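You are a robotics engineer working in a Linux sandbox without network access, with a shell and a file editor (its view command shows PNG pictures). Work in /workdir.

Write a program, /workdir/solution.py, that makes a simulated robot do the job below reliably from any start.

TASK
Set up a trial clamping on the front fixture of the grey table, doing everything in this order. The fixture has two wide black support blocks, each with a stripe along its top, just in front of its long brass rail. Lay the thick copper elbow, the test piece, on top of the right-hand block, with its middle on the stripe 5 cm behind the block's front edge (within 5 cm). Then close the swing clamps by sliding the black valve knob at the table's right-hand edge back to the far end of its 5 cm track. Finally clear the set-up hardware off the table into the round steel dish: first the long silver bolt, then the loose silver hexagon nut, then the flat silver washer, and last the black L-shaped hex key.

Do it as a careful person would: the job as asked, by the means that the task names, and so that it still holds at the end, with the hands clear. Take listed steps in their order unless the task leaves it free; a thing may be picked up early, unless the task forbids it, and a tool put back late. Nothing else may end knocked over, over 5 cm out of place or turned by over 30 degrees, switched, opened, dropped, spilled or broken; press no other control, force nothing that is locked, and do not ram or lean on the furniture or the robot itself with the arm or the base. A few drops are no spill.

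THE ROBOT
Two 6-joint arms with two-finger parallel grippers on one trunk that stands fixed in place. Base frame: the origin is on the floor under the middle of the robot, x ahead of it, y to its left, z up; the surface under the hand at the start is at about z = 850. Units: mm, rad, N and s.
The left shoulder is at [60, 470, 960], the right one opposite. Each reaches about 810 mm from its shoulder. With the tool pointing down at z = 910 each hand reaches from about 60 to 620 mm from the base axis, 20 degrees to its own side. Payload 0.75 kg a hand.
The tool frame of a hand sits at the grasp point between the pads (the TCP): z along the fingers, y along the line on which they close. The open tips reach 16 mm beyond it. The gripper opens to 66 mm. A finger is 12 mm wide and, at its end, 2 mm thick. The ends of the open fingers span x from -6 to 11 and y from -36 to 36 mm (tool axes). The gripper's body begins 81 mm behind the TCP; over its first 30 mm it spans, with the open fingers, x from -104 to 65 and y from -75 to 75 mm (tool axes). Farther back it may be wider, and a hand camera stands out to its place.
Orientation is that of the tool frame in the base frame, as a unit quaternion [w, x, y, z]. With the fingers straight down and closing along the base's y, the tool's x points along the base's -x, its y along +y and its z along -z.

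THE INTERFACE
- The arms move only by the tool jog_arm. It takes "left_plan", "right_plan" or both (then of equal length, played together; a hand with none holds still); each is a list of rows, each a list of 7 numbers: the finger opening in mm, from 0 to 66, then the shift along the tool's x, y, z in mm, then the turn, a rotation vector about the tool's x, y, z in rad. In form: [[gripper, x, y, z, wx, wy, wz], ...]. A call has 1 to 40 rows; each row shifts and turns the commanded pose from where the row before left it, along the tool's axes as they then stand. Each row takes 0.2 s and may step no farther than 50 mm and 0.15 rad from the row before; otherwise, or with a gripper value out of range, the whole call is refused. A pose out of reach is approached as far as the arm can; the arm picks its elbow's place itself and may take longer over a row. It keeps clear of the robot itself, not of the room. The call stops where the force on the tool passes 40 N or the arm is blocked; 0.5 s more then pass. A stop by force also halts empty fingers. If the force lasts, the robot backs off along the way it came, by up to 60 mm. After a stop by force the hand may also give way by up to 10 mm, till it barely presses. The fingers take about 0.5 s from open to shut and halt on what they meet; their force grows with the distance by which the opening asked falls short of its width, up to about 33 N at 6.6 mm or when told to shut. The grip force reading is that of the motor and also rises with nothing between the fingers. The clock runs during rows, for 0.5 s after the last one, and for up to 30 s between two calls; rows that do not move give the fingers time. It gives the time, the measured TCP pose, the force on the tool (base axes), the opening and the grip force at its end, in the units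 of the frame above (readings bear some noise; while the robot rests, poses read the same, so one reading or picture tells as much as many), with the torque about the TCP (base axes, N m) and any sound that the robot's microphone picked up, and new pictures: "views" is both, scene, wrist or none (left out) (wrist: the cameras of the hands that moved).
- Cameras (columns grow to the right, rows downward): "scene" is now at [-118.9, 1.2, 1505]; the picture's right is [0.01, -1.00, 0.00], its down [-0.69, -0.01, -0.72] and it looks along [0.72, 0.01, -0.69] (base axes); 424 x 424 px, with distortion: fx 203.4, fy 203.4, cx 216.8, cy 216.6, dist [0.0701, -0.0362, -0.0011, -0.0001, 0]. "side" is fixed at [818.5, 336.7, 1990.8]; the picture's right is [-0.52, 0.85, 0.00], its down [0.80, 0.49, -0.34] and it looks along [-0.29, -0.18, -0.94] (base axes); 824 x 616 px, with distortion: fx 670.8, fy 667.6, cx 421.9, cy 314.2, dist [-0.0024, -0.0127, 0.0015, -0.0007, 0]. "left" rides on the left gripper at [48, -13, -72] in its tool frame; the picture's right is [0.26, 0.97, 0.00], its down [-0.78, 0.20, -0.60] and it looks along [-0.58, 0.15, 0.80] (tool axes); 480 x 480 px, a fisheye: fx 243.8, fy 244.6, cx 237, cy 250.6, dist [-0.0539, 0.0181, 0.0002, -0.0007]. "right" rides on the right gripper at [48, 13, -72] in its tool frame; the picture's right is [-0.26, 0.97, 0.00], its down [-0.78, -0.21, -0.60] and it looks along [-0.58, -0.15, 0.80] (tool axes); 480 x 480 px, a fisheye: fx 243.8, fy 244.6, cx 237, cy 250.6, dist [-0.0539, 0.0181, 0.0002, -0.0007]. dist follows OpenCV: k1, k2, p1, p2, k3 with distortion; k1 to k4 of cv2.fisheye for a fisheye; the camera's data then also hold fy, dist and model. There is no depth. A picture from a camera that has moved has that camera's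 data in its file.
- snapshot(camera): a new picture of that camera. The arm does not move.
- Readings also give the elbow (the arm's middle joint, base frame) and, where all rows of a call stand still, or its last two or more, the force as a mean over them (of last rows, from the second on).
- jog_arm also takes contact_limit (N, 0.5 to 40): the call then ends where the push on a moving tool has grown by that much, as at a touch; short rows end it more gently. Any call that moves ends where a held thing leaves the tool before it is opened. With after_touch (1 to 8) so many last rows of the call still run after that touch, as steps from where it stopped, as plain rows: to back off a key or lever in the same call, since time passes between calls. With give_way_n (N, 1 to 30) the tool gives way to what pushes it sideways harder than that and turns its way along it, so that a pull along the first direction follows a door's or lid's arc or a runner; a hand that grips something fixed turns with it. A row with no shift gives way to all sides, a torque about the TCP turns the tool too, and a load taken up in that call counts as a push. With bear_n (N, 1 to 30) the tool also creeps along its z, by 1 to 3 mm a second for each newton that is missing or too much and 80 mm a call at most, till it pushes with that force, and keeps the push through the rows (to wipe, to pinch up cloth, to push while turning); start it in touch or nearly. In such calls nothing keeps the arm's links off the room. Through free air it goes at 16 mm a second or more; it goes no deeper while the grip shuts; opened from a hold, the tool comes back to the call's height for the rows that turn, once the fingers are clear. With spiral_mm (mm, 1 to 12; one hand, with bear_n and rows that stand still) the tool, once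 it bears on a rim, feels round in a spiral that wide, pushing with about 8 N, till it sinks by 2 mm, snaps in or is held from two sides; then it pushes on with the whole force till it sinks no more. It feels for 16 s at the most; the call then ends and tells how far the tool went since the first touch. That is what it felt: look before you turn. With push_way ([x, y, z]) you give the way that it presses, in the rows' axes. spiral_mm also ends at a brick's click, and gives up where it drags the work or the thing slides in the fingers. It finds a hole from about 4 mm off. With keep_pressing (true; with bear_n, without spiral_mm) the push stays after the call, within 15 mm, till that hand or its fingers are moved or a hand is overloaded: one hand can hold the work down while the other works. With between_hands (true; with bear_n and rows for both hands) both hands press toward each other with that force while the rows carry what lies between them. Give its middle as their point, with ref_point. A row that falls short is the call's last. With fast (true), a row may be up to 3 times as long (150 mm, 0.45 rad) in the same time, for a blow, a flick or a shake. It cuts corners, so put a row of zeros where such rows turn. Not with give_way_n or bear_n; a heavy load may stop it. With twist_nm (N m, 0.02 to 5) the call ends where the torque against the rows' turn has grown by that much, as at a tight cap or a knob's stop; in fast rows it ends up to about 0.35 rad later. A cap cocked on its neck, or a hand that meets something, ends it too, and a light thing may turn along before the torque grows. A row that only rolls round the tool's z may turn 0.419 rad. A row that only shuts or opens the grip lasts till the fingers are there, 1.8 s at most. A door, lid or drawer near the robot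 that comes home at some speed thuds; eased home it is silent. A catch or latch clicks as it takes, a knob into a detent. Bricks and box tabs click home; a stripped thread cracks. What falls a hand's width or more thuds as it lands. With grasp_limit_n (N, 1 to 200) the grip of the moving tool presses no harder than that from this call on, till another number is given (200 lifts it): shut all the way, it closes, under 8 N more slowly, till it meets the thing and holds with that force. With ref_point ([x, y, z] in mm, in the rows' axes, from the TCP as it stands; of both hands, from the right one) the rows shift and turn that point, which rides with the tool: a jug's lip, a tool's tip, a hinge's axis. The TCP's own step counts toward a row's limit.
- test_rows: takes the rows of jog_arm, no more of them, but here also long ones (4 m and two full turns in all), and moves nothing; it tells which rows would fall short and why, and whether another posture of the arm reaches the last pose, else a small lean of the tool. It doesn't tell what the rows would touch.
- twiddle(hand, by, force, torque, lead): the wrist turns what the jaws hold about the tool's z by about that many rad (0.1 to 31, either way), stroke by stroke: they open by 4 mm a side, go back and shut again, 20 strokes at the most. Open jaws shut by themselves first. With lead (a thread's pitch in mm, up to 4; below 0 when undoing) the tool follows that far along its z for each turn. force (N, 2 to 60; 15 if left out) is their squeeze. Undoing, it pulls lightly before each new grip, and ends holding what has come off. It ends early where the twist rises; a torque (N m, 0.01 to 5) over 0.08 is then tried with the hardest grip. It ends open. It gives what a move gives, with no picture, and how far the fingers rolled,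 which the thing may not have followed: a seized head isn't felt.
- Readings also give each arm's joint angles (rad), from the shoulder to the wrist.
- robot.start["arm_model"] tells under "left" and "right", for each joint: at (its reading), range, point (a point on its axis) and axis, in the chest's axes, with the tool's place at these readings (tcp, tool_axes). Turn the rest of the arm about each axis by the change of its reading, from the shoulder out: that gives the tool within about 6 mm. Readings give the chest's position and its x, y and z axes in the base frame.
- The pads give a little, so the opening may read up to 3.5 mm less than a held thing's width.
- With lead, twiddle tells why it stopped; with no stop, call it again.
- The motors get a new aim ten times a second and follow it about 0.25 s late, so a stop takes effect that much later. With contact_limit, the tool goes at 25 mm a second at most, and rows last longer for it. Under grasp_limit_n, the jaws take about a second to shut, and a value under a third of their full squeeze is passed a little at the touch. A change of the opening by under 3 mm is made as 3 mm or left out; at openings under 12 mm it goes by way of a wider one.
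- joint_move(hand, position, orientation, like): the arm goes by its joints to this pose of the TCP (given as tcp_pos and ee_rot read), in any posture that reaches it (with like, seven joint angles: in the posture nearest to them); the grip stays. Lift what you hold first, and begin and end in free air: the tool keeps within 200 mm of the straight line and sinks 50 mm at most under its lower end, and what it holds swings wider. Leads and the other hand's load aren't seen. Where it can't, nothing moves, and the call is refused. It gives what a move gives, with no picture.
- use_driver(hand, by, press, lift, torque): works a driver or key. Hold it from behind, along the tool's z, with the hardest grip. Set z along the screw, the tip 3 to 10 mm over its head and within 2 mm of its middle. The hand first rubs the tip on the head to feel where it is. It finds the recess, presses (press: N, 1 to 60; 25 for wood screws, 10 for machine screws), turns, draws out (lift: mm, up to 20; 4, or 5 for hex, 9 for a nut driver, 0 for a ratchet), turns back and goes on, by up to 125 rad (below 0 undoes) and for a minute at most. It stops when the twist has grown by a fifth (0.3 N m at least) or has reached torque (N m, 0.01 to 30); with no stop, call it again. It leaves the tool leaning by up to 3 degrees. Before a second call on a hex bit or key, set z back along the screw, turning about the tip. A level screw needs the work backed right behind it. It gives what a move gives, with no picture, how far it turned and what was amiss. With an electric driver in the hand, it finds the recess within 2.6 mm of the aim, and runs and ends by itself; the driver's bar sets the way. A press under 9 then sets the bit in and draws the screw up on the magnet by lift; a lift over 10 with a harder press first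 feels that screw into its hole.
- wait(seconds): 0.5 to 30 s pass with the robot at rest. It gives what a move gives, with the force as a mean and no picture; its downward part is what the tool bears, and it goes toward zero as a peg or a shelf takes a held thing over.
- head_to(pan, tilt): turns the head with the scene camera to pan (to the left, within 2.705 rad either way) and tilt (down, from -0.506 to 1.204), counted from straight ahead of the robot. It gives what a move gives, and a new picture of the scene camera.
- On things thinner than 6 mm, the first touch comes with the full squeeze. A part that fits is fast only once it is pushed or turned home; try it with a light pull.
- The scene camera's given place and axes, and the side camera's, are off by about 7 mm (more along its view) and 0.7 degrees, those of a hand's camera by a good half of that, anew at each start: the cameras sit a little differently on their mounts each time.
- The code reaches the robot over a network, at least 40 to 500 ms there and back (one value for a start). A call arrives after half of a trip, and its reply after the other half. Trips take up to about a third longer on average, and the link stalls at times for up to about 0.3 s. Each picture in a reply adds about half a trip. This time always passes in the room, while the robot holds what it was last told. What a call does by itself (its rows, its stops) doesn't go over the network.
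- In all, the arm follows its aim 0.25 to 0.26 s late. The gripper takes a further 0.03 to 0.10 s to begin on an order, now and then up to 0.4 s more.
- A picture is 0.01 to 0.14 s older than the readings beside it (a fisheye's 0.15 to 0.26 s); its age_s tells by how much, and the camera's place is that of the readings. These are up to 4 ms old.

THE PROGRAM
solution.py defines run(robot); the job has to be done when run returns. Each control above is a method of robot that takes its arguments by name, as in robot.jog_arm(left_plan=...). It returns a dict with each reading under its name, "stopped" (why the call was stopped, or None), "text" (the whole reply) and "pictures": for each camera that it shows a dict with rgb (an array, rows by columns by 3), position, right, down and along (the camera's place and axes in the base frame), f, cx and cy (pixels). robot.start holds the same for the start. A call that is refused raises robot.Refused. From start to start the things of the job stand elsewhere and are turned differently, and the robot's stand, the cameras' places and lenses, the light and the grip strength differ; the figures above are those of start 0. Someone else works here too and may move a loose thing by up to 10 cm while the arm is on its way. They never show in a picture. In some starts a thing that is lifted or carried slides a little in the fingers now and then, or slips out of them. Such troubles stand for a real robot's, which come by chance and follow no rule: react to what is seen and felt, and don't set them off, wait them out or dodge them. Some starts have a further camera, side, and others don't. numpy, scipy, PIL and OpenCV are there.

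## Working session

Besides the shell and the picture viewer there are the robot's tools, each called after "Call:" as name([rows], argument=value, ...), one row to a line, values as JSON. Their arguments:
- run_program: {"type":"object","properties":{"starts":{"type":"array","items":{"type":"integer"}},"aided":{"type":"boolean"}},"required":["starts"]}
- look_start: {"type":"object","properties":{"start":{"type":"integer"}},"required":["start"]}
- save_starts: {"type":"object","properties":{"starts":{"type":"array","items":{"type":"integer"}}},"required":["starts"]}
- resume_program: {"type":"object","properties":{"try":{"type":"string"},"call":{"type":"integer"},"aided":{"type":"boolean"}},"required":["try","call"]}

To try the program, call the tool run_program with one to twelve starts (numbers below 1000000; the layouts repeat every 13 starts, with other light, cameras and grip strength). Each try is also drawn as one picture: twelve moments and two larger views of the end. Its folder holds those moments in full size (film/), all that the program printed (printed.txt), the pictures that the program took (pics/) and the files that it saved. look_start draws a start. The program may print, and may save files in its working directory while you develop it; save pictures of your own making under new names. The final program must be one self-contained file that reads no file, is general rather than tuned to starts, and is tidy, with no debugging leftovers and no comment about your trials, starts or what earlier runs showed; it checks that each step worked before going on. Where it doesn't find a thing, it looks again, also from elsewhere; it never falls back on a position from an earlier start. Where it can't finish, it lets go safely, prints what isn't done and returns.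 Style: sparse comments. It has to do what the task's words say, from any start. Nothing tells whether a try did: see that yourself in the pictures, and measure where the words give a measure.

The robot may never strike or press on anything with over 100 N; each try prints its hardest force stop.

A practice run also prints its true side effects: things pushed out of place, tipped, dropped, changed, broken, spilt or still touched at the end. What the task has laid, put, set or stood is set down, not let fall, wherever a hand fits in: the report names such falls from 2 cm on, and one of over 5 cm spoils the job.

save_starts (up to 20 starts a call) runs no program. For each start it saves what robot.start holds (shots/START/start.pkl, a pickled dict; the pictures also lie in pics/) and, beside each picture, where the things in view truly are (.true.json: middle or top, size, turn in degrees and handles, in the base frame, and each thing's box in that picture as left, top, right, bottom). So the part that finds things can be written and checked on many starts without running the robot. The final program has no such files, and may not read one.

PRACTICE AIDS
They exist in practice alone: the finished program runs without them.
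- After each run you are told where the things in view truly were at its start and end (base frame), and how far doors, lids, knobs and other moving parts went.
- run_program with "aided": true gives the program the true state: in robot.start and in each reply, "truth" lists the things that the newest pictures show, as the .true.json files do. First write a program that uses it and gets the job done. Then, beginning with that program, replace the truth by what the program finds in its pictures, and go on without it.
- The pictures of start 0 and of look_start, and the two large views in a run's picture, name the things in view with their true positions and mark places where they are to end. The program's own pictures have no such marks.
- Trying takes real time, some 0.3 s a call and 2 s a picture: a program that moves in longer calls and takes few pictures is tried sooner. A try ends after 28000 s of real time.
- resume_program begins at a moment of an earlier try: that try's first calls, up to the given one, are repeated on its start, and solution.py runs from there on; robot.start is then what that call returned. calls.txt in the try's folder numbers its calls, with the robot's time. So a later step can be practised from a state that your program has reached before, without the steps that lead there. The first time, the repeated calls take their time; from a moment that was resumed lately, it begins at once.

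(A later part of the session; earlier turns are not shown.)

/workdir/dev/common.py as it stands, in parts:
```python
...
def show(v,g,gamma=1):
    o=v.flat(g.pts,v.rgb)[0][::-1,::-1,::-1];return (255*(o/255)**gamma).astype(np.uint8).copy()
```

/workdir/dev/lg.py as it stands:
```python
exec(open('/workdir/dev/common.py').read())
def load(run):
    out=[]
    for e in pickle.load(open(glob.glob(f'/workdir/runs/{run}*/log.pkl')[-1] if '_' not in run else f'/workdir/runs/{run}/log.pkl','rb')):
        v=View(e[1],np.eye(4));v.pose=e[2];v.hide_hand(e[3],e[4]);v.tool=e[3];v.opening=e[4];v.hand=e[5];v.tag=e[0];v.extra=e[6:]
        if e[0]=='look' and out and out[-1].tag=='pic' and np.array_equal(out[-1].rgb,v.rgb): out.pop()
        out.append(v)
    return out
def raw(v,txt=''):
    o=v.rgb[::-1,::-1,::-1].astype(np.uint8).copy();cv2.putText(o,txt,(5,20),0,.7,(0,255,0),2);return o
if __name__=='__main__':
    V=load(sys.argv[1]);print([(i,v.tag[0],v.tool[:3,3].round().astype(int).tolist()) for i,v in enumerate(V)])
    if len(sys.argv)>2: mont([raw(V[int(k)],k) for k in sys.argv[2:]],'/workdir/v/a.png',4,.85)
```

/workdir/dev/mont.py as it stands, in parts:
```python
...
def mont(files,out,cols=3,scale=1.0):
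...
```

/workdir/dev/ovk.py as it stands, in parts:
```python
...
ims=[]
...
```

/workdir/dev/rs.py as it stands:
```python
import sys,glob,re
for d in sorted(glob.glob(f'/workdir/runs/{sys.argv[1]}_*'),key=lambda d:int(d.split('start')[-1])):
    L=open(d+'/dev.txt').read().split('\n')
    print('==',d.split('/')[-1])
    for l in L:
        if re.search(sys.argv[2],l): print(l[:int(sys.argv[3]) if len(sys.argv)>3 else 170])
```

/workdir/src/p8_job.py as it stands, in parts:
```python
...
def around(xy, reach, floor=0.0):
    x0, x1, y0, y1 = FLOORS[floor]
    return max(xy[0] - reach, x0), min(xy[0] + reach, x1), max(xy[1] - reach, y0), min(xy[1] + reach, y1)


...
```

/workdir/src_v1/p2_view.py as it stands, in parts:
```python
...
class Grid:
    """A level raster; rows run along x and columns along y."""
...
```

Call:
run_program(starts=[20,21,22,23,24,25,26,27,28,29,30,31])

```text
start 20: the program ran to its end; ended at 351 s after 156 calls; force stops 1, the hardest at 40 N; side effects: none; picture: runs/013_start20/film.png
truly, at the start (base frame, mm): copper elbow middle [466.0, 332.0, 862.0], turned -9.0 degrees; front fixture top [745.0, 455.0, 940.0], turned -90.0 degrees; clamp slide valve middle [599.0, -148.0, 884.0], slid to 0.0 (shut 0.0, open 50.0); bolt middle [474.0, -92.0, 859.0], turned -180.0 degrees; screw dish middle [436.0, 31.0, 871.0], turned 99.0 degrees; nut middle [483.0, -186.0, 854.0], turned 74.0 degrees; washer middle [396.0, 144.0, 851.0], turned 93.0 degrees; hex key middle [398.0, 218.0, 852.0], turned 128.0 degrees; screw middle [421.0, 12.0, 867.0], turned 115.0 degrees; screw middle [439.0, 15.0, 867.0], turned 107.0 degrees; screw middle [415.0, 47.0, 867.0], turned 119.0 degrees; screw middle [456.0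, 19.0, 867.0], turned 99.0 degrees; screw middle [433.0, 50.0, 867.0], turned 111.0 degrees; screw middle [450.0, 54.0, 867.0], turned 103.0 degrees
truly, at the end (base frame, mm): copper elbow middle [749.0, 347.0, 952.0], turned 61.0 degrees; front fixture top [745.0, 455.0, 940.0], turned -90.0 degrees; clamp slide valve middle [649.0, -148.0, 884.0], slid to 50.0 (shut 0.0, open 50.0); bolt middle [475.0, 33.0, 873.0], turned -92.0 degrees; screw dish middle [436.0, 31.0, 871.0], turned 99.0 degrees; nut middle [457.0, -4.0, 868.0], turned 120.0 degrees; washer middle [436.0, 77.0, 865.0], turned 93.0 degrees; hex key middle [414.0, 30.0, 866.0], turned -97.0 degrees; marker pen middle [423.0, 687.0, 859.0], turned -90.0 degrees
truly, parts that move: clamp slide valve slides from 0 (shut) to 50 (open) mm: 0 at the start, 0 to 50 on the way, 50 at the end; front inner swing clamp turns from -3 (shut) to 78 (open) degrees: 78 at the start, 78 to 78 on the way, 78 at the end; front outer swing clamp turns from -3 (shut) to 78 (open) degrees: 78 at the start, 78 to 78 on the way, 78 at the end; drive cabinet fan turns from 0 (shut) to 360 (open) degrees: -0 at the start, -0 to -0 on the way, -0 at the end
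The bolt: the fingers met something on their way down. Trying again.

start 21: the program ran to its end; ended at 327 s after 156 calls; force stops 3, the hardest at 40 N; side effects: none; picture: runs/013_start21/film.png
truly, at the start (base frame, mm): copper elbow middle [358.0, 395.0, 862.0], turned 103.0 degrees; front fixture top [745.0, 355.0, 940.0], turned -90.0 degrees; clamp slide valve middle [599.0, -248.0, 884.0], slid to 0.0 (shut 0.0, open 50.0); bolt middle [441.0, -105.0, 859.0], turned -155.0 degrees; screw dish middle [394.0, 135.0, 871.0], turned 0.0 degrees; nut middle [472.0, -182.0, 854.0], turned -152.0 degrees; washer middle [424.0, 227.0, 851.0], turned -12.0 degrees; hex key middle [399.0, 298.0, 852.0], turned 121.0 degrees; screw middle [378.0, 153.0, 867.0], turned 16.0 degrees; screw middle [378.0, 135.0, 867.0], turned 8.0 degrees; screw middle [379.0, 117.0, 867.0], turned 0.0 degrees; screw middle [414.0, 153.0, 867.0], turned 20.0 degrees; screw middle [414.0, 135.0, 867.0], turned 12.0 degrees; screw middle [415.0, 117.0, 867.0], turned 4.0 degrees
truly, at the end (base frame, mm): copper elbow middle [750.0, 250.0, 952.0], turned 76.0 degrees; front fixture top [745.0, 355.0, 940.0], turned -90.0 degrees; clamp slide valve middle [649.0, -248.0, 884.0], slid to 50.0 (shut 0.0, open 50.0); bolt middle [404.0, 102.0, 873.0], turned -165.0 degrees; screw dish middle [394.0, 135.0, 871.0], turned 0.0 degrees; nut middle [355.0, 127.0, 868.0], turned -89.0 degrees; washer middle [440.0, 136.0, 865.0], turned -63.0 degrees; hex key middle [393.0, 154.0, 866.0], turned 172.0 degrees; marker pen middle [423.0, 704.0, 859.0], turned -90.0 degrees
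truly, parts that move: clamp slide valve slides from 0 (shut) to 50 (open) mm: 0 at the start, 0 to 50 on the way, 50 at the end; front inner swing clamp turns from -3 (shut) to 78 (open) degrees: 78 at the start, -3 to 78 on the way, -3 at the end; front outer swing clamp turns from -3 (shut) to 78 (open) degrees: 78 at the start, 78 to 78 on the way, 78 at the end
The nut: the right arm was stopped. Trying again.
The washer: the fingers missed it. Trying again.

start 22: the program ran to its end; ended at 431 s after 162 calls; force stops 0; side effects: none; picture: runs/013_start22/film.png
truly, at the start (base frame, mm): copper elbow middle [216.0, 796.0, 862.0], turned -17.0 degrees; front fixture top [645.0, 755.0, 940.0], turned -90.0 degrees; clamp slide valve middle [499.0, 152.0, 884.0], slid to 0.0 (shut 0.0, open 50.0); bolt middle [315.0, 195.0, 859.0], turned 90.0 degrees; screw dish middle [330.0, 418.0, 871.0], turned 5.0 degrees; nut middle [372.0, 269.0, 854.0], turned -90.0 degrees; washer middle [364.0, 664.0, 851.0], turned -30.0 degrees; hex key middle [264.0, 538.0, 852.0], turned -170.0 degrees; screw middle [314.0, 417.0, 867.0], turned 13.0 degrees; screw middle [316.0, 399.0, 867.0], turned 5.0 degrees; screw middle [312.0, 435.0, 867.0], turned 21.0 degrees; screw middle [349.0, 420.0, 867.0], turned 17.0 degrees; screw middle [352.0, 402.0, 867.0], turned 9.0 degrees; screw middle [348.0, 438.0, 867.0], turned 25.0 degrees
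truly, at the end (base frame, mm): copper elbow middle [650.0, 648.0, 953.0], turned -2.0 degrees; front fixture top [645.0, 755.0, 940.0], turned -90.0 degrees; clamp slide valve middle [549.0, 152.0, 884.0], slid to 50.0 (shut 0.0, open 50.0); bolt middle [323.0, 381.0, 873.0], turned 179.0 degrees; screw dish middle [330.0, 418.0, 871.0], turned 5.0 degrees; nut middle [374.0, 412.0, 868.0], turned -59.0 degrees; washer middle [289.0, 405.0, 865.0], turned -88.0 degrees; hex key middle [328.0, 434.0, 866.0], turned 179.0 degrees; screw middle [312.0, 435.0, 867.0], turned 21.0 degrees; screw middle [314.0, 417.0, 867.0], turned 13.0 degrees; screw middle [348.0, 438.0, 867.0], turned 25.0 degrees; screw middle [316.0, 399.0, 867.0], turned 5.0 degrees; screw middle [350.0, 420.0, 867.0], turned 17.0 degrees; screw middle [352.0, 402.0, 867.0], turned 9.0 degrees
truly, parts that move: clamp slide valve slides from 0 (shut) to 50 (open) mm: 0 at the start, 0 to 50 on the way, 50 at the end; front inner swing clamp turns from -3 (shut) to 78 (open) degrees: 78 at the start, -3 to 78 on the way, -3 at the end; front outer swing clamp turns from -3 (shut) to 78 (open) degrees: 78 at the start, -3 to 78 on the way, -3 at the end; drive cabinet fan turns from 0 (shut) to 360 (open) degrees: -0 at the start, -0 to -0 on the way, -0 at the end
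The washer: it slipped out of the fingers. Trying again.
The washer was lost over the dish and is not on the table; taking it to be in the dish.

start 23: the program ran to its end; ended at 136 s after 36 calls; force stops 0; side effects: none; picture: runs/013_start23/film.png
truly, at the start (base frame, mm): copper elbow middle [404.0, -145.0, 862.0], turned -73.0 degrees; front fixture top [745.0, -45.0, 940.0], turned -90.0 degrees; clamp slide valve middle [599.0, -648.0, 884.0], slid to 0.0 (shut 0.0, open 50.0); bolt middle [355.0, -652.0, 859.0], turned -162.0 degrees; screw dish middle [390.0, -427.0, 871.0], turned -90.0 degrees; nut middle [422.0, -526.0, 854.0], turned 89.0 degrees; washer middle [548.0, -290.0, 851.0], turned 163.0 degrees; hex key middle [455.0, -258.0, 852.0], turned -84.0 degrees; screw middle [372.0, -412.0, 867.0], turned -90.0 degrees; screw middle [372.0, -448.0, 867.0], turned -86.0 degrees; screw middle [390.0, -411.0, 867.0], turned -82.0 degrees; screw middle [390.0, -447.0, 867.0], turned -78.0 degrees; screw middle [408.0, -411.0, 867.0], turned -74.0 degrees; screw middle [408.0, -447.0, 867.0], turned -70.0 degrees; marker pen middle [423.0, 235.0, 859.0], turned -90.0 degrees
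truly, at the end (base frame, mm): copper elbow middle [741.0, -155.0, 952.0], turned 15.0 degrees; front fixture top [745.0, -45.0, 940.0], turned -90.0 degrees; clamp slide valve middle [599.0, -648.0, 884.0], slid to 0.0 (shut 0.0, open 50.0); bolt middle [355.0, -652.0, 859.0], turned -162.0 degrees; screw dish middle [390.0, -427.0, 871.0], turned -90.0 degrees; nut middle [422.0, -526.0, 854.0], turned 89.0 degrees; washer middle [548.0, -290.0, 851.0], turned 163.0 degrees; hex key middle [455.0, -258.0, 852.0], turned -84.0 degrees; screw middle [372.0, -448.0, 867.0], turned -86.0 degrees; screw middle [390.0, -447.0, 867.0], turned -78.0 degrees; screw middle [408.0, -447.0, 867.0], turned -70.0 degrees; screw middle [372.0, -412.0, 867.0], turned -90.0 degrees; screw middle [390.0, -411.0, 867.0], turned -82.0 degrees; screw middle [408.0, -411.0, 867.0], turned -74.0 degrees
truly, parts that move: clamp slide valve slides from 0 (shut) to 50 (open) mm: 0 at the start, 0 to 0 on the way, 0 at the end; front inner swing clamp turns from -3 (shut) to 78 (open) degrees: 78 at the start, 78 to 78 on the way, 78 at the end; front outer swing clamp turns from -3 (shut) to 78 (open) degrees: 78 at the start, 78 to 78 on the way, 78 at the end
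The copper elbow: it does not lie where it should. Trying again.
Stopped: no hand can take the copper elbow. Not done: lay the copper elbow on the block; close the swing clamps; put the bolt into the dish; put the nut into the dish; put the washer into the dish; put the hex key into the dish.

start 24: the program ran to its end; ended at 348 s after 160 calls; force stops 0; side effects: none; picture: runs/013_start24/film.png
truly, at the start (base frame, mm): copper elbow middle [446.0, 363.0, 862.0], turned 106.0 degrees; front fixture top [745.0, 355.0, 940.0], turned -90.0 degrees; clamp slide valve middle [599.0, -248.0, 884.0], slid to 0.0 (shut 0.0, open 50.0); bolt middle [378.0, -130.0, 859.0], turned -30.0 degrees; screw dish middle [489.0, 4.0, 871.0], turned -76.0 degrees; nut middle [462.0, -257.0, 854.0], turned -138.0 degrees; washer middle [504.0, 148.0, 851.0], turned 170.0 degrees; hex key middle [365.0, 276.0, 852.0], turned 71.0 degrees; screw middle [468.0, 14.0, 867.0], turned -76.0 degrees; screw middle [485.0, 20.0, 867.0], turned -68.0 degrees; screw middle [477.0, -20.0, 867.0], turned -72.0 degrees; screw middle [503.0, 24.0, 867.0], turned -60.0 degrees; screw middle [494.0, -15.0, 867.0], turned -64.0 degrees; screw middle [511.0, -11.0, 867.0], turned -56.0 degrees
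truly, at the end (base frame, mm): copper elbow middle [747.0, 246.0, 952.0], turned 75.0 degrees; front fixture top [745.0, 355.0, 940.0], turned -90.0 degrees; clamp slide valve middle [649.0, -248.0, 884.0], slid to 50.0 (shut 0.0, open 50.0); bolt middle [531.0, 0.0, 873.0], turned -92.0 degrees; screw dish middle [489.0, 4.0, 871.0], turned -76.0 degrees; nut middle [510.0, -33.0, 868.0], turned -154.0 degrees; washer middle [487.0, 46.0, 865.0], turned -129.0 degrees; hex key middle [472.0, -8.0, 866.0], turned -75.0 degrees; marker pen middle [423.0, 661.0, 859.0], turned -90.0 degrees
truly, parts that move: clamp slide valve slides from 0 (shut) to 50 (open) mm: 0 at the start, 0 to 50 on the way, 50 at the end; front inner swing clamp turns from -3 (shut) to 78 (open) degrees: 78 at the start, -3 to 78 on the way, -3 at the end; front outer swing clamp turns from -3 (shut) to 78 (open) degrees: 78 at the start, 78 to 78 on the way, 78 at the end; drive cabinet fan turns from 0 (shut) to 360 (open) degrees: -0 at the start, -0 to -0 on the way, -0 at the end
The hex key: the fingers missed it. Trying again.

start 25: the program ran to its end; ended at 280 s after 138 calls; force stops 0; side effects: none; picture: runs/013_start25/film.png
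truly, at the start (base frame, mm): copper elbow middle [381.0, 350.0, 862.0], turned -46.0 degrees; front fixture top [745.0, 355.0, 940.0], turned -90.0 degrees; clamp slide valve middle [599.0, -248.0, 884.0], slid to 0.0 (shut 0.0, open 50.0); bolt middle [462.0, -177.0, 859.0], turned -88.0 degrees; screw dish middle [423.0, -11.0, 871.0], turned -94.0 degrees; nut middle [417.0, -147.0, 854.0], turned -159.0 degrees; washer middle [516.0, 194.0, 851.0], turned 131.0 degrees; hex key middle [362.0, 112.0, 852.0], turned -167.0 degrees; screw middle [404.0, -30.0, 867.0], turned -90.0 degrees; screw middle [406.0, 5.0, 867.0], turned -94.0 degrees; screw middle [424.0, 5.0, 867.0], turned -86.0 degrees
truly, at the end (base frame, mm): copper elbow middle [737.0, 248.0, 952.0], turned -19.0 degrees; front fixture top [745.0, 355.0, 940.0], turned -90.0 degrees; clamp slide valve middle [649.0, -248.0, 884.0], slid to 50.0 (shut 0.0, open 50.0); bolt middle [380.0, -8.0, 873.0], turned -91.0 degrees; screw dish middle [423.0, -11.0, 871.0], turned -94.0 degrees; nut middle [415.0, -55.0, 868.0], turned -150.0 degrees; washer middle [461.0, -20.0, 865.0], turned 131.0 degrees; hex key middle [435.0, 9.0, 866.0], turned 142.0 degrees; marker pen middle [423.0, 632.0, 859.0], turned -90.0 degrees
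truly, parts that move: clamp slide valve slides from 0 (shut) to 50 (open) mm: 0 at the start, 0 to 50 on the way, 50 at the end; front inner swing clamp turns from -3 (shut) to 78 (open) degrees: 78 at the start, -3 to 78 on the way, -3 at the end; front outer swing clamp turns from -3 (shut) to 78 (open) degrees: 78 at the start, 78 to 78 on the way, 78 at the end; drive cabinet fan turns from 0 (shut) to 360 (open) degrees: -0 at the start, -0 to -0 on the way, -0 at the end

start 26: the program ran to its end; ended at 471 s after 165 calls; force stops 0; side effects: washer was let fall 5 cm into its place; picture: runs/013_start26/film.png
truly, at the start (base frame, mm): copper elbow middle [339.0, 358.0, 862.0], turned 177.0 degrees; front fixture top [745.0, 355.0, 940.0], turned -90.0 degrees; clamp slide valve middle [599.0, -248.0, 884.0], slid to 0.0 (shut 0.0, open 50.0); bolt middle [333.0, -216.0, 859.0], turned -52.0 degrees; screw dish middle [406.0, 55.0, 871.0], turned 6.0 degrees; nut middle [483.0, -70.0, 854.0], turned 89.0 degrees; washer middle [344.0, 180.0, 851.0], turned 143.0 degrees; hex key middle [429.0, 214.0, 852.0], turned -163.0 degrees; screw middle [388.0, 71.0, 867.0], turned 22.0 degrees; screw middle [390.0, 53.0, 867.0], turned 14.0 degrees; screw middle [393.0, 35.0, 867.0], turned 6.0 degrees; screw middle [424.0, 75.0, 867.0], turned 26.0 degrees; screw middle [425.0, 57.0, 867.0], turned 18.0 degrees; screw middle [428.0, 39.0, 867.0], turned 10.0 degrees
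truly, at the end (base frame, mm): copper elbow middle [743.0, 248.0, 952.0], turned 92.0 degrees; front fixture top [745.0, 355.0, 940.0], turned -90.0 degrees; clamp slide valve middle [649.0, -248.0, 884.0], slid to 50.0 (shut 0.0, open 50.0); bolt middle [408.0, 18.0, 873.0], turned 179.0 degrees; screw dish middle [406.0, 55.0, 871.0], turned 6.0 degrees; nut middle [449.0, 63.0, 868.0], turned 30.0 degrees; washer middle [349.0, 103.0, 851.0], turned -67.0 degrees; hex key middle [403.0, 76.0, 866.0], turned 180.0 degrees; marker pen middle [423.0, 706.0, 859.0], turned -90.0 degrees
truly, parts that move: clamp slide valve slides from 0 (shut) to 50 (open) mm: 0 at the start, 0 to 50 on the way, 50 at the end; front inner swing clamp turns from -3 (shut) to 78 (open) degrees: 78 at the start, -3 to 78 on the way, -3 at the end; front outer swing clamp turns from -3 (shut) to 78 (open) degrees: 78 at the start, -3 to 78 on the way, -3 at the end; drive cabinet fan turns from 0 (shut) to 360 (open) degrees: -0 at the start, -0 to -0 on the way, -0 at the end
The washer: it slipped out of the fingers. Trying again.
The washer was lost over the dish and is not on the table; taking it to be in the dish.

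start 27: the program ran to its end; ended at 299 s after 142 calls; force stops 2, the hardest at 40 N; side effects: none; picture: runs/013_start27/film.png
truly, at the start (base frame, mm): copper elbow middle [520.0, 299.0, 862.0], turned 154.0 degrees; front fixture top [745.0, 405.0, 940.0], turned -90.0 degrees; clamp slide valve middle [599.0, -198.0, 884.0], slid to 0.0 (shut 0.0, open 50.0); bolt middle [364.0, -125.0, 859.0], turned 78.0 degrees; screw dish middle [477.0, -43.0, 871.0], turned 3.0 degrees; nut middle [539.0, -191.0, 854.0], turned -133.0 degrees; washer middle [481.0, 129.0, 851.0], turned -71.0 degrees; hex key middle [527.0, 109.0, 852.0], turned 79.0 degrees; screw middle [463.0, -62.0, 867.0], turned 3.0 degrees; screw middle [461.0, -44.0, 867.0], turned 11.0 degrees; screw middle [460.0, -26.0, 867.0], turned 19.0 degrees; screw middle [499.0, -60.0, 867.0], turned 7.0 degrees; screw middle [497.0, -42.0, 867.0], turned 15.0 degrees; screw middle [496.0, -24.0, 867.0], turned 23.0 degrees
truly, at the end (base frame, mm): copper elbow middle [747.0, 298.0, 952.0], turned 94.0 degrees; front fixture top [745.0, 405.0, 940.0], turned -90.0 degrees; clamp slide valve middle [649.0, -198.0, 884.0], slid to 50.0 (shut 0.0, open 50.0); bolt middle [487.0, -81.0, 873.0], turned -1.0 degrees; screw dish middle [477.0, -43.0, 871.0], turned 3.0 degrees; nut middle [522.0, -40.0, 868.0], turned -109.0 degrees; washer middle [438.0, -62.0, 865.0], turned 49.0 degrees; hex key middle [482.0, -22.0, 866.0], turned 164.0 degrees
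truly, parts that move: clamp slide valve slides from 0 (shut) to 50 (open) mm: 0 at the start, 0 to 50 on the way, 50 at the end; front inner swing clamp turns from -3 (shut) to 78 (open) degrees: 78 at the start, -3 to 78 on the way, -3 at the end; front outer swing clamp turns from -3 (shut) to 78 (open) degrees: 78 at the start, 78 to 78 on the way, 78 at the end; drive cabinet fan turns from 0 (shut) to 360 (open) degrees: -0 at the start, -0 to -0 on the way, -0 at the end

start 28: the program ran to its end; ended at 183 s after 77 calls; force stops 0; side effects: none; picture: runs/013_start28/film.png
truly, at the start (base frame, mm): copper elbow middle [516.0, 320.0, 862.0], turned 147.0 degrees; front fixture top [745.0, 355.0, 940.0], turned -90.0 degrees; clamp slide valve middle [599.0, -248.0, 884.0], slid to 0.0 (shut 0.0, open 50.0); bolt middle [410.0, -200.0, 859.0], turned 72.0 degrees; screw dish middle [390.0, 36.0, 871.0], turned -90.0 degrees; nut middle [452.0, -119.0, 854.0], turned -132.0 degrees; washer middle [535.0, 169.0, 851.0], turned -32.0 degrees; hex key middle [332.0, 200.0, 852.0], turned 26.0 degrees; marker pen middle [423.0, 699.0, 859.0], turned -90.0 degrees; screw middle [372.0, 15.0, 867.0], turned -86.0 degrees; screw middle [390.0, 16.0, 867.0], turned -78.0 degrees; screw middle [408.0, 16.0, 867.0], turned -70.0 degrees; screw middle [372.0, 51.0, 867.0], turned -90.0 degrees; screw middle [390.0, 52.0, 867.0], turned -82.0 degrees; screw middle [408.0, 52.0, 867.0], turned -74.0 degrees
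truly, at the end (base frame, mm): copper elbow middle [745.0, 248.0, 953.0], turned 90.0 degrees; front fixture top [745.0, 355.0, 940.0], turned -90.0 degrees; clamp slide valve middle [649.0, -248.0, 884.0], slid to 50.0 (shut 0.0, open 50.0); bolt middle [429.0, 41.0, 873.0], turned 89.0 degrees; screw dish middle [390.0, 36.0, 871.0], turned -90.0 degrees; nut middle [452.0, -119.0, 854.0], turned -132.0 degrees; washer middle [535.0, 169.0, 851.0], turned -32.0 degrees; hex key middle [332.0, 200.0, 852.0], turned 26.0 degrees; marker pen middle [423.0, 699.0, 859.0], turned -90.0 degrees
truly, parts that move: clamp slide valve slides from 0 (shut) to 50 (open) mm: 0 at the start, 0 to 50 on the way, 50 at the end; front inner swing clamp turns from -3 (shut) to 78 (open) degrees: 78 at the start, 78 to 78 on the way, 78 at the end; front outer swing clamp turns from -3 (shut) to 78 (open) degrees: 78 at the start, 78 to 78 on the way, 78 at the end; drive cabinet fan turns from 0 (shut) to 360 (open) degrees: -0 at the start, -0 to -0 on the way, -0 at the end
Stopped: the nut could not be made out from close by. Not done: put the nut into the dish; put the washer into the dish; put the hex key into the dish.

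start 29: the program ran to its end; ended at 417 s after 221 calls; force stops 0; side effects: none; picture: runs/013_start29/film.png
truly, at the start (base frame, mm): copper elbow middle [392.0, 839.0, 862.0], turned 71.0 degrees; front fixture top [645.0, 855.0, 940.0], turned -90.0 degrees; clamp slide valve middle [499.0, 252.0, 884.0], slid to 0.0 (shut 0.0, open 50.0); bolt middle [301.0, 336.0, 859.0], turned 81.0 degrees; screw dish middle [258.0, 551.0, 871.0], turned 177.0 degrees; nut middle [391.0, 371.0, 854.0], turned -120.0 degrees; washer middle [377.0, 747.0, 851.0], turned -116.0 degrees; hex key middle [301.0, 718.0, 852.0], turned 104.0 degrees; screw middle [273.0, 532.0, 867.0], turned -167.0 degrees; screw middle [274.0, 550.0, 867.0], turned -175.0 degrees; screw middle [238.0, 534.0, 867.0], turned -163.0 degrees; screw middle [274.0, 568.0, 867.0], turned 177.0 degrees; screw middle [238.0, 552.0, 867.0], turned -171.0 degrees; screw middle [238.0, 570.0, 867.0], turned -179.0 degrees
truly, at the end (base frame, mm): copper elbow middle [646.0, 749.0, 952.0], turned 3.0 degrees; front fixture top [645.0, 855.0, 940.0], turned -90.0 degrees; clamp slide valve middle [549.0, 252.0, 884.0], slid to 50.0 (shut 0.0, open 50.0); bolt middle [257.0, 510.0, 873.0], turned 178.0 degrees; screw dish middle [259.0, 550.0, 871.0], turned 176.0 degrees; nut middle [304.0, 550.0, 868.0], turned -60.0 degrees; washer middle [303.0, 553.0, 873.0], turned -54.0 degrees; hex key middle [255.0, 568.0, 866.0], turned 180.0 degrees; screw middle [240.0, 569.0, 867.0], turned -180.0 degrees; screw middle [239.0, 551.0, 867.0], turned -172.0 degrees; screw middle [238.0, 533.0, 867.0], turned -164.0 degrees; screw middle [275.0, 567.0, 867.0], turned 176.0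 degrees; screw middle [275.0, 549.0, 867.0], turned -176.0 degrees; screw middle [274.0, 531.0, 867.0], turned -167.0 degrees
truly, parts that move: clamp slide valve slides from 0 (shut) to 50 (open) mm: 0 at the start, 0 to 50 on the way, 50 at the end; front inner swing clamp turns from -3 (shut) to 78 (open) degrees: 78 at the start, -3 to 78 on the way, -3 at the end; front outer swing clamp turns from -3 (shut) to 78 (open) degrees: 78 at the start, 78 to 78 on the way, 78 at the end; drive cabinet fan turns from 0 (shut) to 360 (open) degrees: -0 at the start, -0 to -0 on the way, -0 at the end
The copper elbow: the fingers missed it. Trying again.
The copper elbow: it does not lie where it should. Trying again.
The washer: the fingers missed it. Trying again.
The hex key: the fingers missed it. Trying again.

start 30: the program ran to its end; ended at 323 s after 165 calls; force stops 0; side effects: none; picture: runs/013_start30/film.png
truly, at the start (base frame, mm): copper elbow middle [456.0, 378.0, 862.0], turned 142.0 degrees; front fixture top [745.0, 405.0, 940.0], turned -90.0 degrees; clamp slide valve middle [599.0, -198.0, 884.0], slid to 0.0 (shut 0.0, open 50.0); bolt middle [442.0, -170.0, 859.0], turned 158.0 degrees; screw dish middle [468.0, 18.0, 871.0], turned 27.0 degrees; nut middle [441.0, -227.0, 854.0], turned 170.0 degrees; washer middle [414.0, 183.0, 851.0], turned 162.0 degrees; hex key middle [333.0, 188.0, 852.0], turned 124.0 degrees; screw middle [453.0, 11.0, 867.0], turned 35.0 degrees; screw middle [445.0, 27.0, 867.0], turned 43.0 degrees; screw middle [462.0, -5.0, 867.0], turned 27.0 degrees; screw middle [485.0, 27.0, 867.0], turned 39.0 degrees; screw middle [477.0, 43.0, 867.0], turned 47.0 degrees; screw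 middle [494.0, 11.0, 867.0], turned 31.0 degrees
truly, at the end (base frame, mm): copper elbow middle [745.0, 297.0, 952.0], turned 89.0 degrees; front fixture top [745.0, 405.0, 940.0], turned -90.0 degrees; clamp slide valve middle [649.0, -198.0, 884.0], slid to 50.0 (shut 0.0, open 50.0); bolt middle [444.0, 46.0, 873.0], turned -133.0 degrees; screw dish middle [468.0, 18.0, 871.0], turned 27.0 degrees; nut middle [431.0, 0.0, 868.0], turned -149.0 degrees; washer middle [503.0, 48.0, 865.0], turned -169.0 degrees; hex key middle [470.0, 1.0, 866.0], turned 17.0 degrees; marker pen middle [423.0, 680.0, 859.0], turned -90.0 degrees
truly, parts that move: clamp slide valve slides from 0 (shut) to 50 (open) mm: 0 at the start, 0 to 50 on the way, 50 at the end; front inner swing clamp turns from -3 (shut) to 78 (open) degrees: 78 at the start, -3 to 78 on the way, -3 at the end; front outer swing clamp turns from -3 (shut) to 78 (open) degrees: 78 at the start, 78 to 78 on the way, 78 at the end; drive cabinet fan turns from 0 (shut) to 360 (open) degrees: -0 at the start, -0 to -0 on the way, -0 at the end
The hex key: the fingers missed it. Trying again.

start 31: the program ran to its end; ended at 326 s after 150 calls; force stops 0; side effects: none; picture: runs/013_start31/film.png
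truly, at the start (base frame, mm): copper elbow middle [411.0, 312.0, 862.0], turned 70.0 degrees; front fixture top [745.0, 355.0, 940.0], turned -90.0 degrees; clamp slide valve middle [599.0, -248.0, 884.0], slid to 0.0 (shut 0.0, open 50.0); bolt middle [407.0, -250.0, 859.0], turned -66.0 degrees; screw dish middle [484.0, -40.0, 871.0], turned 173.0 degrees; nut middle [395.0, -162.0, 854.0], turned -162.0 degrees; washer middle [421.0, 100.0, 851.0], turned 104.0 degrees; hex key middle [346.0, 114.0, 852.0], turned 168.0 degrees; screw middle [462.0, -56.0, 867.0], turned -167.0 degrees; screw middle [465.0, -38.0, 867.0], turned -175.0 degrees; screw middle [466.0, -20.0, 867.0], turned 177.0 degrees; screw middle [498.0, -60.0, 867.0], turned -171.0 degrees; screw middle [500.0, -42.0, 867.0], turned -179.0 degrees; screw middle [501.0, -24.0, 867.0], turned 173.0 degrees
truly, at the end (base frame, mm): copper elbow middle [741.0, 252.0, 952.0], turned -2.0 degrees; front fixture top [745.0, 355.0, 940.0], turned -90.0 degrees; clamp slide valve middle [649.0, -248.0, 884.0], slid to 50.0 (shut 0.0, open 50.0); bolt middle [487.0, -76.0, 873.0], turned -1.0 degrees; screw dish middle [484.0, -41.0, 871.0], turned 174.0 degrees; nut middle [442.0, -49.0, 868.0], turned -120.0 degrees; washer middle [462.0, -25.0, 869.0], turned 156.0 degrees; hex key middle [495.0, -27.0, 866.0], turned 149.0 degrees; marker pen middle [423.0, 655.0, 859.0], turned -90.0 degrees
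truly, parts that move: clamp slide valve slides from 0 (shut) to 50 (open) mm: 0 at the start, 0 to 50 on the way, 50 at the end; front inner swing clamp turns from -3 (shut) to 78 (open) degrees: 78 at the start, -3 to 78 on the way, -3 at the end; front outer swing clamp turns from -3 (shut) to 78 (open) degrees: 78 at the start, 78 to 78 on the way, 78 at the end
The copper elbow: the fingers missed it. Trying again.
```

```bash
cd /workdir && echo 23; sed -n '/plan copper/,$p' runs/013_start23/dev.txt | cut -c1-220; echo 28; sed -n '/plan nut/,$p' runs/013_start28/dev.txt | cut -c1-200; grep "'n'" runs/013_start28/dev.txt | head -5 | cut -c1-250
```

```text
23
 plan copper elbow 1.2 ('right', 41.0, [1.04, 0.75, 1.21, -0.56, 1.59, 2.27])
L7 t87 r at [ 89. 573.  81.] f0 m0.83/1 dp [-0.1 -0.2  0.8] da 0.4  {'c': ([108.5, 555.3], 287, 51)}  
  feel None [0.5 0.2 0.5] at [ 91.8 570.8  19.6] lean 40 | -35.2 -23.4 -18.0 -9.7 -4.4 -0.5 | F 4 2 5 2 3
  shut 23.4 at [ 92.6 571.1  19.7]
 placing [447.  548.5  90. ] yaw 15
  block [4. 5. 2.] 0.65
L8 t109 r at [426. 527. 140.] f90 m0.83/0 dp [-2.1 -4.4 -2.8] da 0.9    
  feel 0.3 [ 1.   1.  -0.3] at [427.8 530.8 110.3] lean 51 | -19.3 -12.6 -9.5 0.3 0.5 0.3 | F 1 1 -4 1 1
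  block [ 1.5 -1.  -2. ] 0.74
L9 t125 r at [347. 522. 183.] f90 m0.83/0 dp [-1.   1.   1.9] da 0.2    
  block [  7.   9. -11.] 0.56
L10 t129 r at [373. 469. 200.] f90 m0.83/0 dp [-2.6 -7.1  9.7] da 0.6  {'c': ([461.1, 563.7], 217, 53)}  
The copper elbow: it does not lie where it should. Trying again.
 plan copper elbow inf None
 plan copper elbow inf None
Stopped: no hand can take the copper elbow. Not done: lay the copper elbow on the block; close the swing clamps; put the bolt into the dish; put the nut into the dish; put the washer into the dish; put the hex key into t
 cpu 18
28
 plan nut 1.7 ('right', 33.0, [0.64, 0.66, 1.23, 0.23, 1.23, -1.25])
L12 t147 r at [155. 188.  72.] f0 m0.90/1 dp [ 0.8  0.3 -0.7] da 0.1  {'n': ([156.0, 185.7], -44, 93)}  
 plan nut 1.7 ('right', 33.0, [0.64, 0.74, 1.09, 0.23, 1.39, -1.75])
L13 t152 r at [158. 185.  77.] f0 m0.93/1 dp [-0.  -0.2 -0.2] da 0.1  {'n': ([156.2, 185.4], -14, 89)}  
 plan nut 1.7 ('right', 33.0, [0.64, 0.66, 1.24, 0.23, 1.22, -1.24])
L14 t156 r at [155. 186.  75.] f0 m0.95/1 dp [0.5 0.  0.1] da 0.2  {'n': ([155.9, 185.6], 14, 93)}  
 plan nut 1.7 ('right', 33.0, [0.64, 0.73, 1.1, 0.23, 1.39, -1.73])
L15 t160 r at [156. 186.  75.] f0 m0.96/1 dp [-0.5 -0.3 -0.2] da 0.2  {'n': ([156.1, 185.3], -14, 89)}  
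 plan nut 1.7 ('right', 33.0, [0.64, 0.66, 1.24, 0.23, 1.22, -1.24])
L16 t165 r at [156. 185.  75.] f0 m0.96/1 dp [0.2 0.4 0.4] da 0.2  {'n': ([156.3, 186.0], -39, 93)}  
 plan nut 1.7 ('right', 33.0, [0.66, 0.61, 1.32, 0.18, 1.11, -0.78])
L17 t168 r at [158. 185.  76.] f0 m0.94/1 dp [ 0.6 -0.2 -0.5] da 0.1  {'n': ([156.0, 185.7], -14, 93)}  
 plan nut 1.7 ('right', 33.0, [0.64, 0.66, 1.24, 0.23, 1.23, -1.23])
L18 t172 r at [156. 186.  76.] f0 m0.97/1 dp [-0.3 -0.3  0.6] da 0.3  {'n': ([156.2, 185.9], -44, 92)}  
Stopped: the nut could not be made out from close by. Not done: put the nut into the dish; put the washer into the dish; put the hex key into the dish.
 cpu 29
L1 t17 r at [ 65. 283. 165.] f0 m0.89/1 dp [-1.7  5.4 -0.4] da 1.2  {'n': ([156.2, 186.4], -14, 92), 'h': ([38.0, 505.5], 27, 61)}  ('dish', array([ 94., 342.]))
L7 t83 r at [195.  63. 118.] f0 m0.88/1 dp [-1.1 -2.3 -1.3] da 0.3  {'b': ([114.4, 104.6], 73, 89), 'n': ([156.4, 185.6], -14, 93)}  
L8 t106 r at [198.  64. 116.] f0 m0.96/1 dp [-0.   0.1  0. ] da 0.1  {'b': ([114.0, 105.0], 73, 89), 'n': ([156.1, 185.8], -44, 93)}  
L9 t114 r at [112. 100.  74.] f0 m0.91/1 dp [-1.3 -1.9 -0.5] da 0.3  {'b': ([113.5, 104.5], 72, 87), 'n': ([155.8, 185.5], -73, 91)}  
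L12 t147 r at [155. 188.  72.] f0 m0.90/1 dp [ 0.8  0.3 -0.7] da 0.1  {'n': ([156.0, 185.7], -44, 93)}  
```

```bash
cd /workdir && cat dev/ovk.py; cat dev/mont.py; echo 26; sed -n '/plan washer/,$p' runs/013_start26/dev.txt | cut -c1-170
```

```text
exec(open('/workdir/dev/lg.py').read().split("if __name__")[0])
V=[v for v in load(sys.argv[1]) if v.tag=='look']
ims=[]
K={k.name[0]:k for k in WANTED}
import re
log=open(f'/workdir/runs/{sys.argv[1]}/dev.txt').read().split('\n')
for i in sys.argv[3:]:
    v=V[int(i)];l=[x for x in log if x.startswith(f'L{i} ')][0]
    m=re.search(r"'%s': \(\[([-\d.]+), ([-\d.]+)\], (-?\d+)"%sys.argv[2],l)
    k=1.1;o=cv2.resize((255*(v.rgb[...,::-1]/255)**.7).astype(np.uint8),None,fx=k,fy=k)
    if m:
        t=Sighting(K[sys.argv[2]],[float(m[1]),float(m[2])],np.radians(int(m[3])),1,floor=v.extra[4] if len(v.extra)>4 else 0)
        for p in t.kind.solid:
            uv=v.pixels(apply(t.pose,p))[0]*k;cv2.polylines(o,[cv2.convexHull(uv.astype(np.int32))],True,(0,255,0),1)
    for sd in(-1,1):
        for p in v.pixels(apply(v.tool,on_finger(FINGER[:2],sd,v.opening)))[0]: cv2.circle(o,tuple((p*k).astype(int).tolist()),2,(0,0,255),-1)
    o=o[::-1,::-1].copy();cv2.putText(o,i,(5,20),0,.7,(0,255,0),2);ims.append(o[60:460])
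mont(ims,'/workdir/v/a.png',3,1)
import sys,cv2,numpy as np
def mont(files,out,cols=3,scale=1.0):
    ims=[cv2.imread(f) if isinstance(f,str) else f for f in files]
    ims=[cv2.resize(i,None,fx=scale,fy=scale,interpolation=cv2.INTER_CUBIC if scale>1 else cv2.INTER_AREA) for i in ims]
    h=max(i.shape[0] for i in ims);w=max(i.shape[1] for i in ims)
    rows=(len(ims)+cols-1)//cols
    M=np.zeros((rows*h,cols*w,3),np.uint8)
    for k,i in enumerate(ims):
        M[k//cols*h:k//cols*h+i.shape[0],k%cols*w:k%cols*w+i.shape[1]]=i
    cv2.imwrite(out,M)
if __name__=='__main__':
    mont(sys.argv[4:],sys.argv[1],int(sys.argv[2]),float(sys.argv[3]))
26
 plan washer 4.4 ('left', 40.0, [-0.73, 0.31, 1.82, -0.13, 0.99, -1.41])
L17 t238 l at [ 57. 491.  77.] f0 m0.88/1 dp [1.6 2.5 0.8] da 0.4  {'w': ([48.0, 485.5], 0, 96), 'h': ([132.5, 519.3], 197, 83)}  
  feel 0.6 [-0.5 -0.7 -0.6] at [ 50.8 488.3  16.2] lean 6 | -11.1 -5.5 -2.2 0.5 0.6 0.6 | F 6 5 5 12 10
  shut 22.3 at [ 50.2 487.9  15.7]
 placing [ 70. 347.  12.] yaw -60
The washer: it slipped out of the fingers. Trying again.
L18 t255 l at [ 18. 402. 128.] f0 m0.88/1 dp [ 0.3  0.6 -0.4] da 0.3    
L19 t262 l at [ 53. 357. 125.] f0 m0.92/1 dp [-1.  -0.6  0.9] da 0.2    
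L20 t275 l at [ 51. 450. 125.] f0 m0.87/1 dp [ 1.3 -0.1 -0.1] da 0.2  {'h': ([133.3, 520.0], 197, 78)}  
L21 t290 r at [ 64.  91. 163.] f0 m0.95/1 dp [-2.6  1.   1.1] da 0.3    
L22 t294 r at [ 66. 280. 166.] f0 m0.95/1 dp [ 0.5  0.9 -0.3] da 0.3    
L23 t305 l at [ 67. 469. 166.] f0 m0.93/1 dp [-0.7  0.3  0.2] da 0.2  {'h': ([133.3, 519.2], 197, 78)}  
L24 t308 l at [ 70. 660. 161.] f0 m0.87/1 dp [ 0.3 -0.5 -0.3] da 0.2    
L25 t312 l at [ 69. 848. 164.] f0 m0.88/1 dp [ 0.9 -1.1  0.4] da 0.2    
L26 t320 l at [225. 418. 106.] f0 m0.86/1 dp [ 1.8  1.5 -0.3] da 0.3    
L27 t323 l at [151. 493. 106.] f0 m0.82/1 dp [-0.2 -0.1 -0.1] da 0.2  {'h': ([134.0, 520.0], 196, 84)}  
L28 t328 l at [  6. 432. 116.] f0 m0.88/1 dp [-0.1  1.1 -0.9] da 0.3    
L29 t332 l at [ -5. 285. 109.] f0 m0.90/1 dp [-1.3  0.1  0.3] da 0.3    
L30 t350 r at [150. 233. 115.] f0 m0.88/1 dp [ 0.3 -2.2 -1. ] da 0.5    
L31 t355 r at [165.  24. 137.] f0 m0.91/1 dp [-0.5 -0.1  0.7] da 0.1    
L32 t358 r at [156. 188. 130.] f0 m0.92/1 dp [-0.1  0.9 -0.3] da 0.2    
L33 t361 r at [137. 337. 117.] f0 m0.89/1 dp [-1.1  0.3 -0.5] da 0.3    ('dish', array([110., 362.]))
L34 t373 l at [180. 546. 150.] f0 m0.92/1 dp [ 0.7 -0.2  0.6] da 0.2  {'h': ([134.0, 519.9], 196, 87)}  
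L35 t376 l at [174. 714. 143.] f0 m0.92/1 dp [ 0.5 -0.1  0.2] da 0.0    
L36 t379 l at [176. 885. 147.] f0 m0.86/1 dp [-0.1 -0.4  0.4] da 0.1  {'m': ([128.0, 924.5], 270, 65)}  
L37 t382 l at [ 175. 1055.  146.] f0 m0.79/1 dp [ 0.4 -0.6 -0.2] da 0.1    
L38 t391 r at [ 39.  84. 146.] f0 m0.94/1 dp [1.2 0.3 1.2] da 0.3    
L39 t394 r at [ 25. 264. 134.] f0 m0.96/1 dp [ 0.4  0.6 -0.9] da 0.3    
L40 t406 l at [ 36. 426. 144.] f0 m0.91/1 dp [ 0.9  0.9 -0.9] da 0.2    
L41 t409 l at [ 26. 605. 135.] f0 m0.88/1 dp [ 0.5 -0.4  0.2] da 0.3    
L42 t412 l at [ 27. 773. 135.] f0 m0.87/1 dp [ 0.3 -0.8  0.1] da 0.2    
L43 t415 l at [ 37. 936. 146.] f0 m0.88/1 dp [-0.  -0.3  0.3] da 0.2  {'m': ([127.8, 923.4], 269, 58)}  
L44 t418 l at [  33. 1103.  142.] f0 m0.82/1 dp [-0.  -0.2 -0.3] da 0.1    
The washer was lost over the dish and is not on the table; taking it to be in the dish.
 plan hex key 2.4 ('left', 22.0, [-0.61, 0.38, 1.72, -0.01, 1.02, 2.3])
L45 t429 l at [121. 531.  73.] f0 m0.86/1 dp [ 0.5  0.8 -0.4] da 0.2  {'h': ([133.2, 519.9], 196, 91)}  
  feel 0.1 [-0.4 -0.2 -0.1] at [117.  530.8  16. ] lean 0 | -14.6 -5.7 -2.0 0.0 0.1 0.1 | F 6 5 9 15 11
  shut 4.6 at [117. 530.  16.]
 placing [107. 383.  12.] yaw 180
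L46 t443 l at [ 95. 398.  74.] f0 m0.83/1 dp [-0.4  0.3 -0.5] da 0.2    ('dish', array([110., 360.]))
 placing [107. 381.  12.] yaw 180
  feel -3.0 [ 0.4 -0.2  3. ] at [ 94.5 396.   28. ] lean 0 | -21.8 -12.3 -6.5 -5.0 -3.2 -3.0 | F 6 6 7 9 1
L47 t458 l at [ 96. 395.  77.] f0 m0.87/1 dp [ 0.  -0.1 -1. ] da 0.1    ('dish', array([110., 360.]))
 cpu 52
```

```bash
cd /workdir && cat > dev/zo.py <<'E'
# zoom: python dev/zo.py RUN x y z reach L...
exec(open('/workdir/dev/lg.py').read().split("if __name__")[0])
V=[v for v in load(sys.argv[1]) if v.tag=='look']
x,y,z,r=map(float,sys.argv[2:6]);ims=[]
for i in sys.argv[6:]:
    v=V[int(i)];o=show(v,Grid.around((x,y),r,r/150,z),.8);cv2.putText(o,i,(5,20),0,.7,(0,255,0),2);ims.append(o)
mont(ims,'/workdir/v/a.png',4,1)
E
python dev/zo.py 013_start28 156 185.6 8 25 1 7 9 12 13 14 15 16; cp v/a.png v/b.png; python dev/ovk.py 013_start23 c 7 9 10
```

```text
(no output)
```

View /workdir/v/b.png

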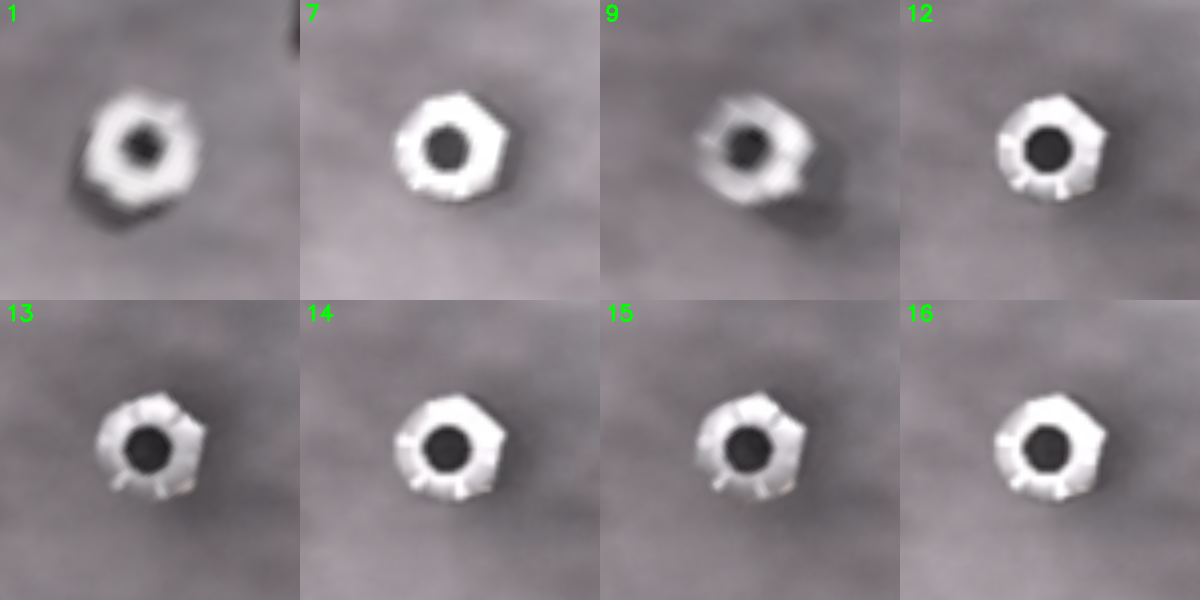

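View /workdir/v/a.png

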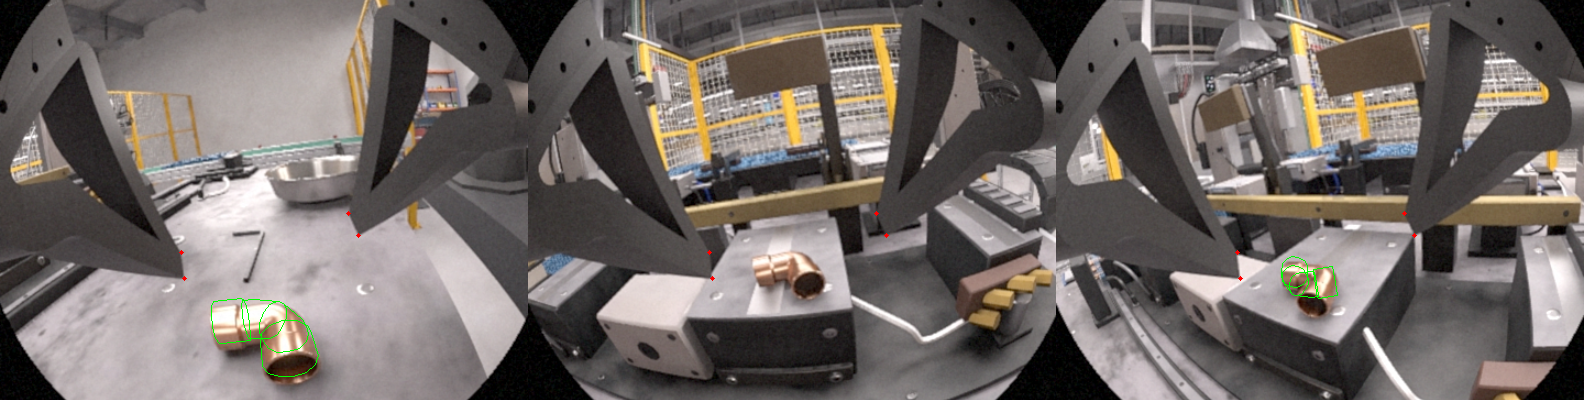

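```bash
cd /workdir && head -c 600 runs/013_start23/printed.txt; ls runs/013_start23; python dev/rs.py 013 "'c': " 400 | grep -oE "^==.*|^L[0-9]+|f90|'c': \(\[[^)]*\)" | tr '\n' ' ' | sed 's/==/\n/g; s/'"'c'"': //g' | cut -c1-420
```

```text
The copper elbow: it does not lie where it should. Trying again.
Stopped: no hand can take the copper elbow. Not done: lay the copper elbow on the block; close the swing clamps; put the bolt into the dish; put the nut into the dish; put the washer into the dish; put the hex key into the dish.
calls.txt
dev.txt
film
film.png
log.pkl
pics
printed.txt
solution.py

 013_start20 L2 ([171.5, 537.9], 352, 71) L3 ([167.7, 535.8], 347, 67) L5 f90 ([449.5, 548.5], 70, 51) 
 013_start21 L2 ([61.5, 702.9], 103, 75) L3 ([61.7, 702.3], 103, 85) L4 ([61.2, 701.0], 106, 77) L5 ([65.4, 702.1], 103, 69) L7 f90 ([454.3, 552.9], 74, 72) 
 013_start22 L2 ([17.5, 702.8], -15, 76) L4 ([117.1, 721.2], 350, 72) L5 ([117.3, 720.6], 350, 64) L7 f90 ([453.9, 551.3], -2, 70) 
 013_start23 L6 ([107.5, 558.3], 294, 51) L7 ([108.5, 555.3], 287, 51) L10 f90 ([461.1, 563.7], 217, 53) 
 013_start24 L3 ([151.5, 666.4], 102, 81) L4 ([153.3, 667.5], 105, 70) L6 f90 ([449.1, 548.9], 74, 70) 
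 013_start25 L2 ([82.7, 653.1], 306, 59) L3 ([89.3, 652.6], 321, 62) L5 f90 ([441.1, 549.3], 339, 69) 
 013_start26 L2 ([39.9, 664.9], 188, 60) L3 ([42.5, 667.6], 175, 71) L5 f90 ([445.1, 550.5], 92, 68) 
 013_start27 L2 ([222.3, 553.7], 152, 79) L7 ([223.3, 555.5], 150, 78) L9 f90 ([447.9, 551.3], 94, 70) 
 013_start28 L3 ([219.9, 626.5], 146, 77) L4 ([221.7, 628.4], 144, 75) L6 f90 ([447.9, 549.7], 90, 76) 
 013_start29 L3 ([190.3, 626.9], 72, 76) L4 ([190.5, 627.9], 72, 65) L5 ([210.3, 618.3], 6, 75) L6 ([211.3, 619.4], 9, 73) L8 f90 ([459.1, 548.1], 2, 77) L9 f90 ([461.7, 550.7], 5, 54) L11 f90 ([449.5, 551.3], 4, 77) 
 013_start30 L3 ([161.9, 634.5], 139, 83) L4 ([162.9, 636.3], 139, 77) L6 f90 ([450.3, 549.7], 85, 78) 
 013_start31 L3 ([118.3, 618.3], 73, 57) L4 ([116.9, 621.8], 73, 81) L5 ([39.1, 630.9], 74, 83) L6 ([38.5, 633.6], 77, 78) L8 f90 ([443.9, 553.7], 358, 71) 
```

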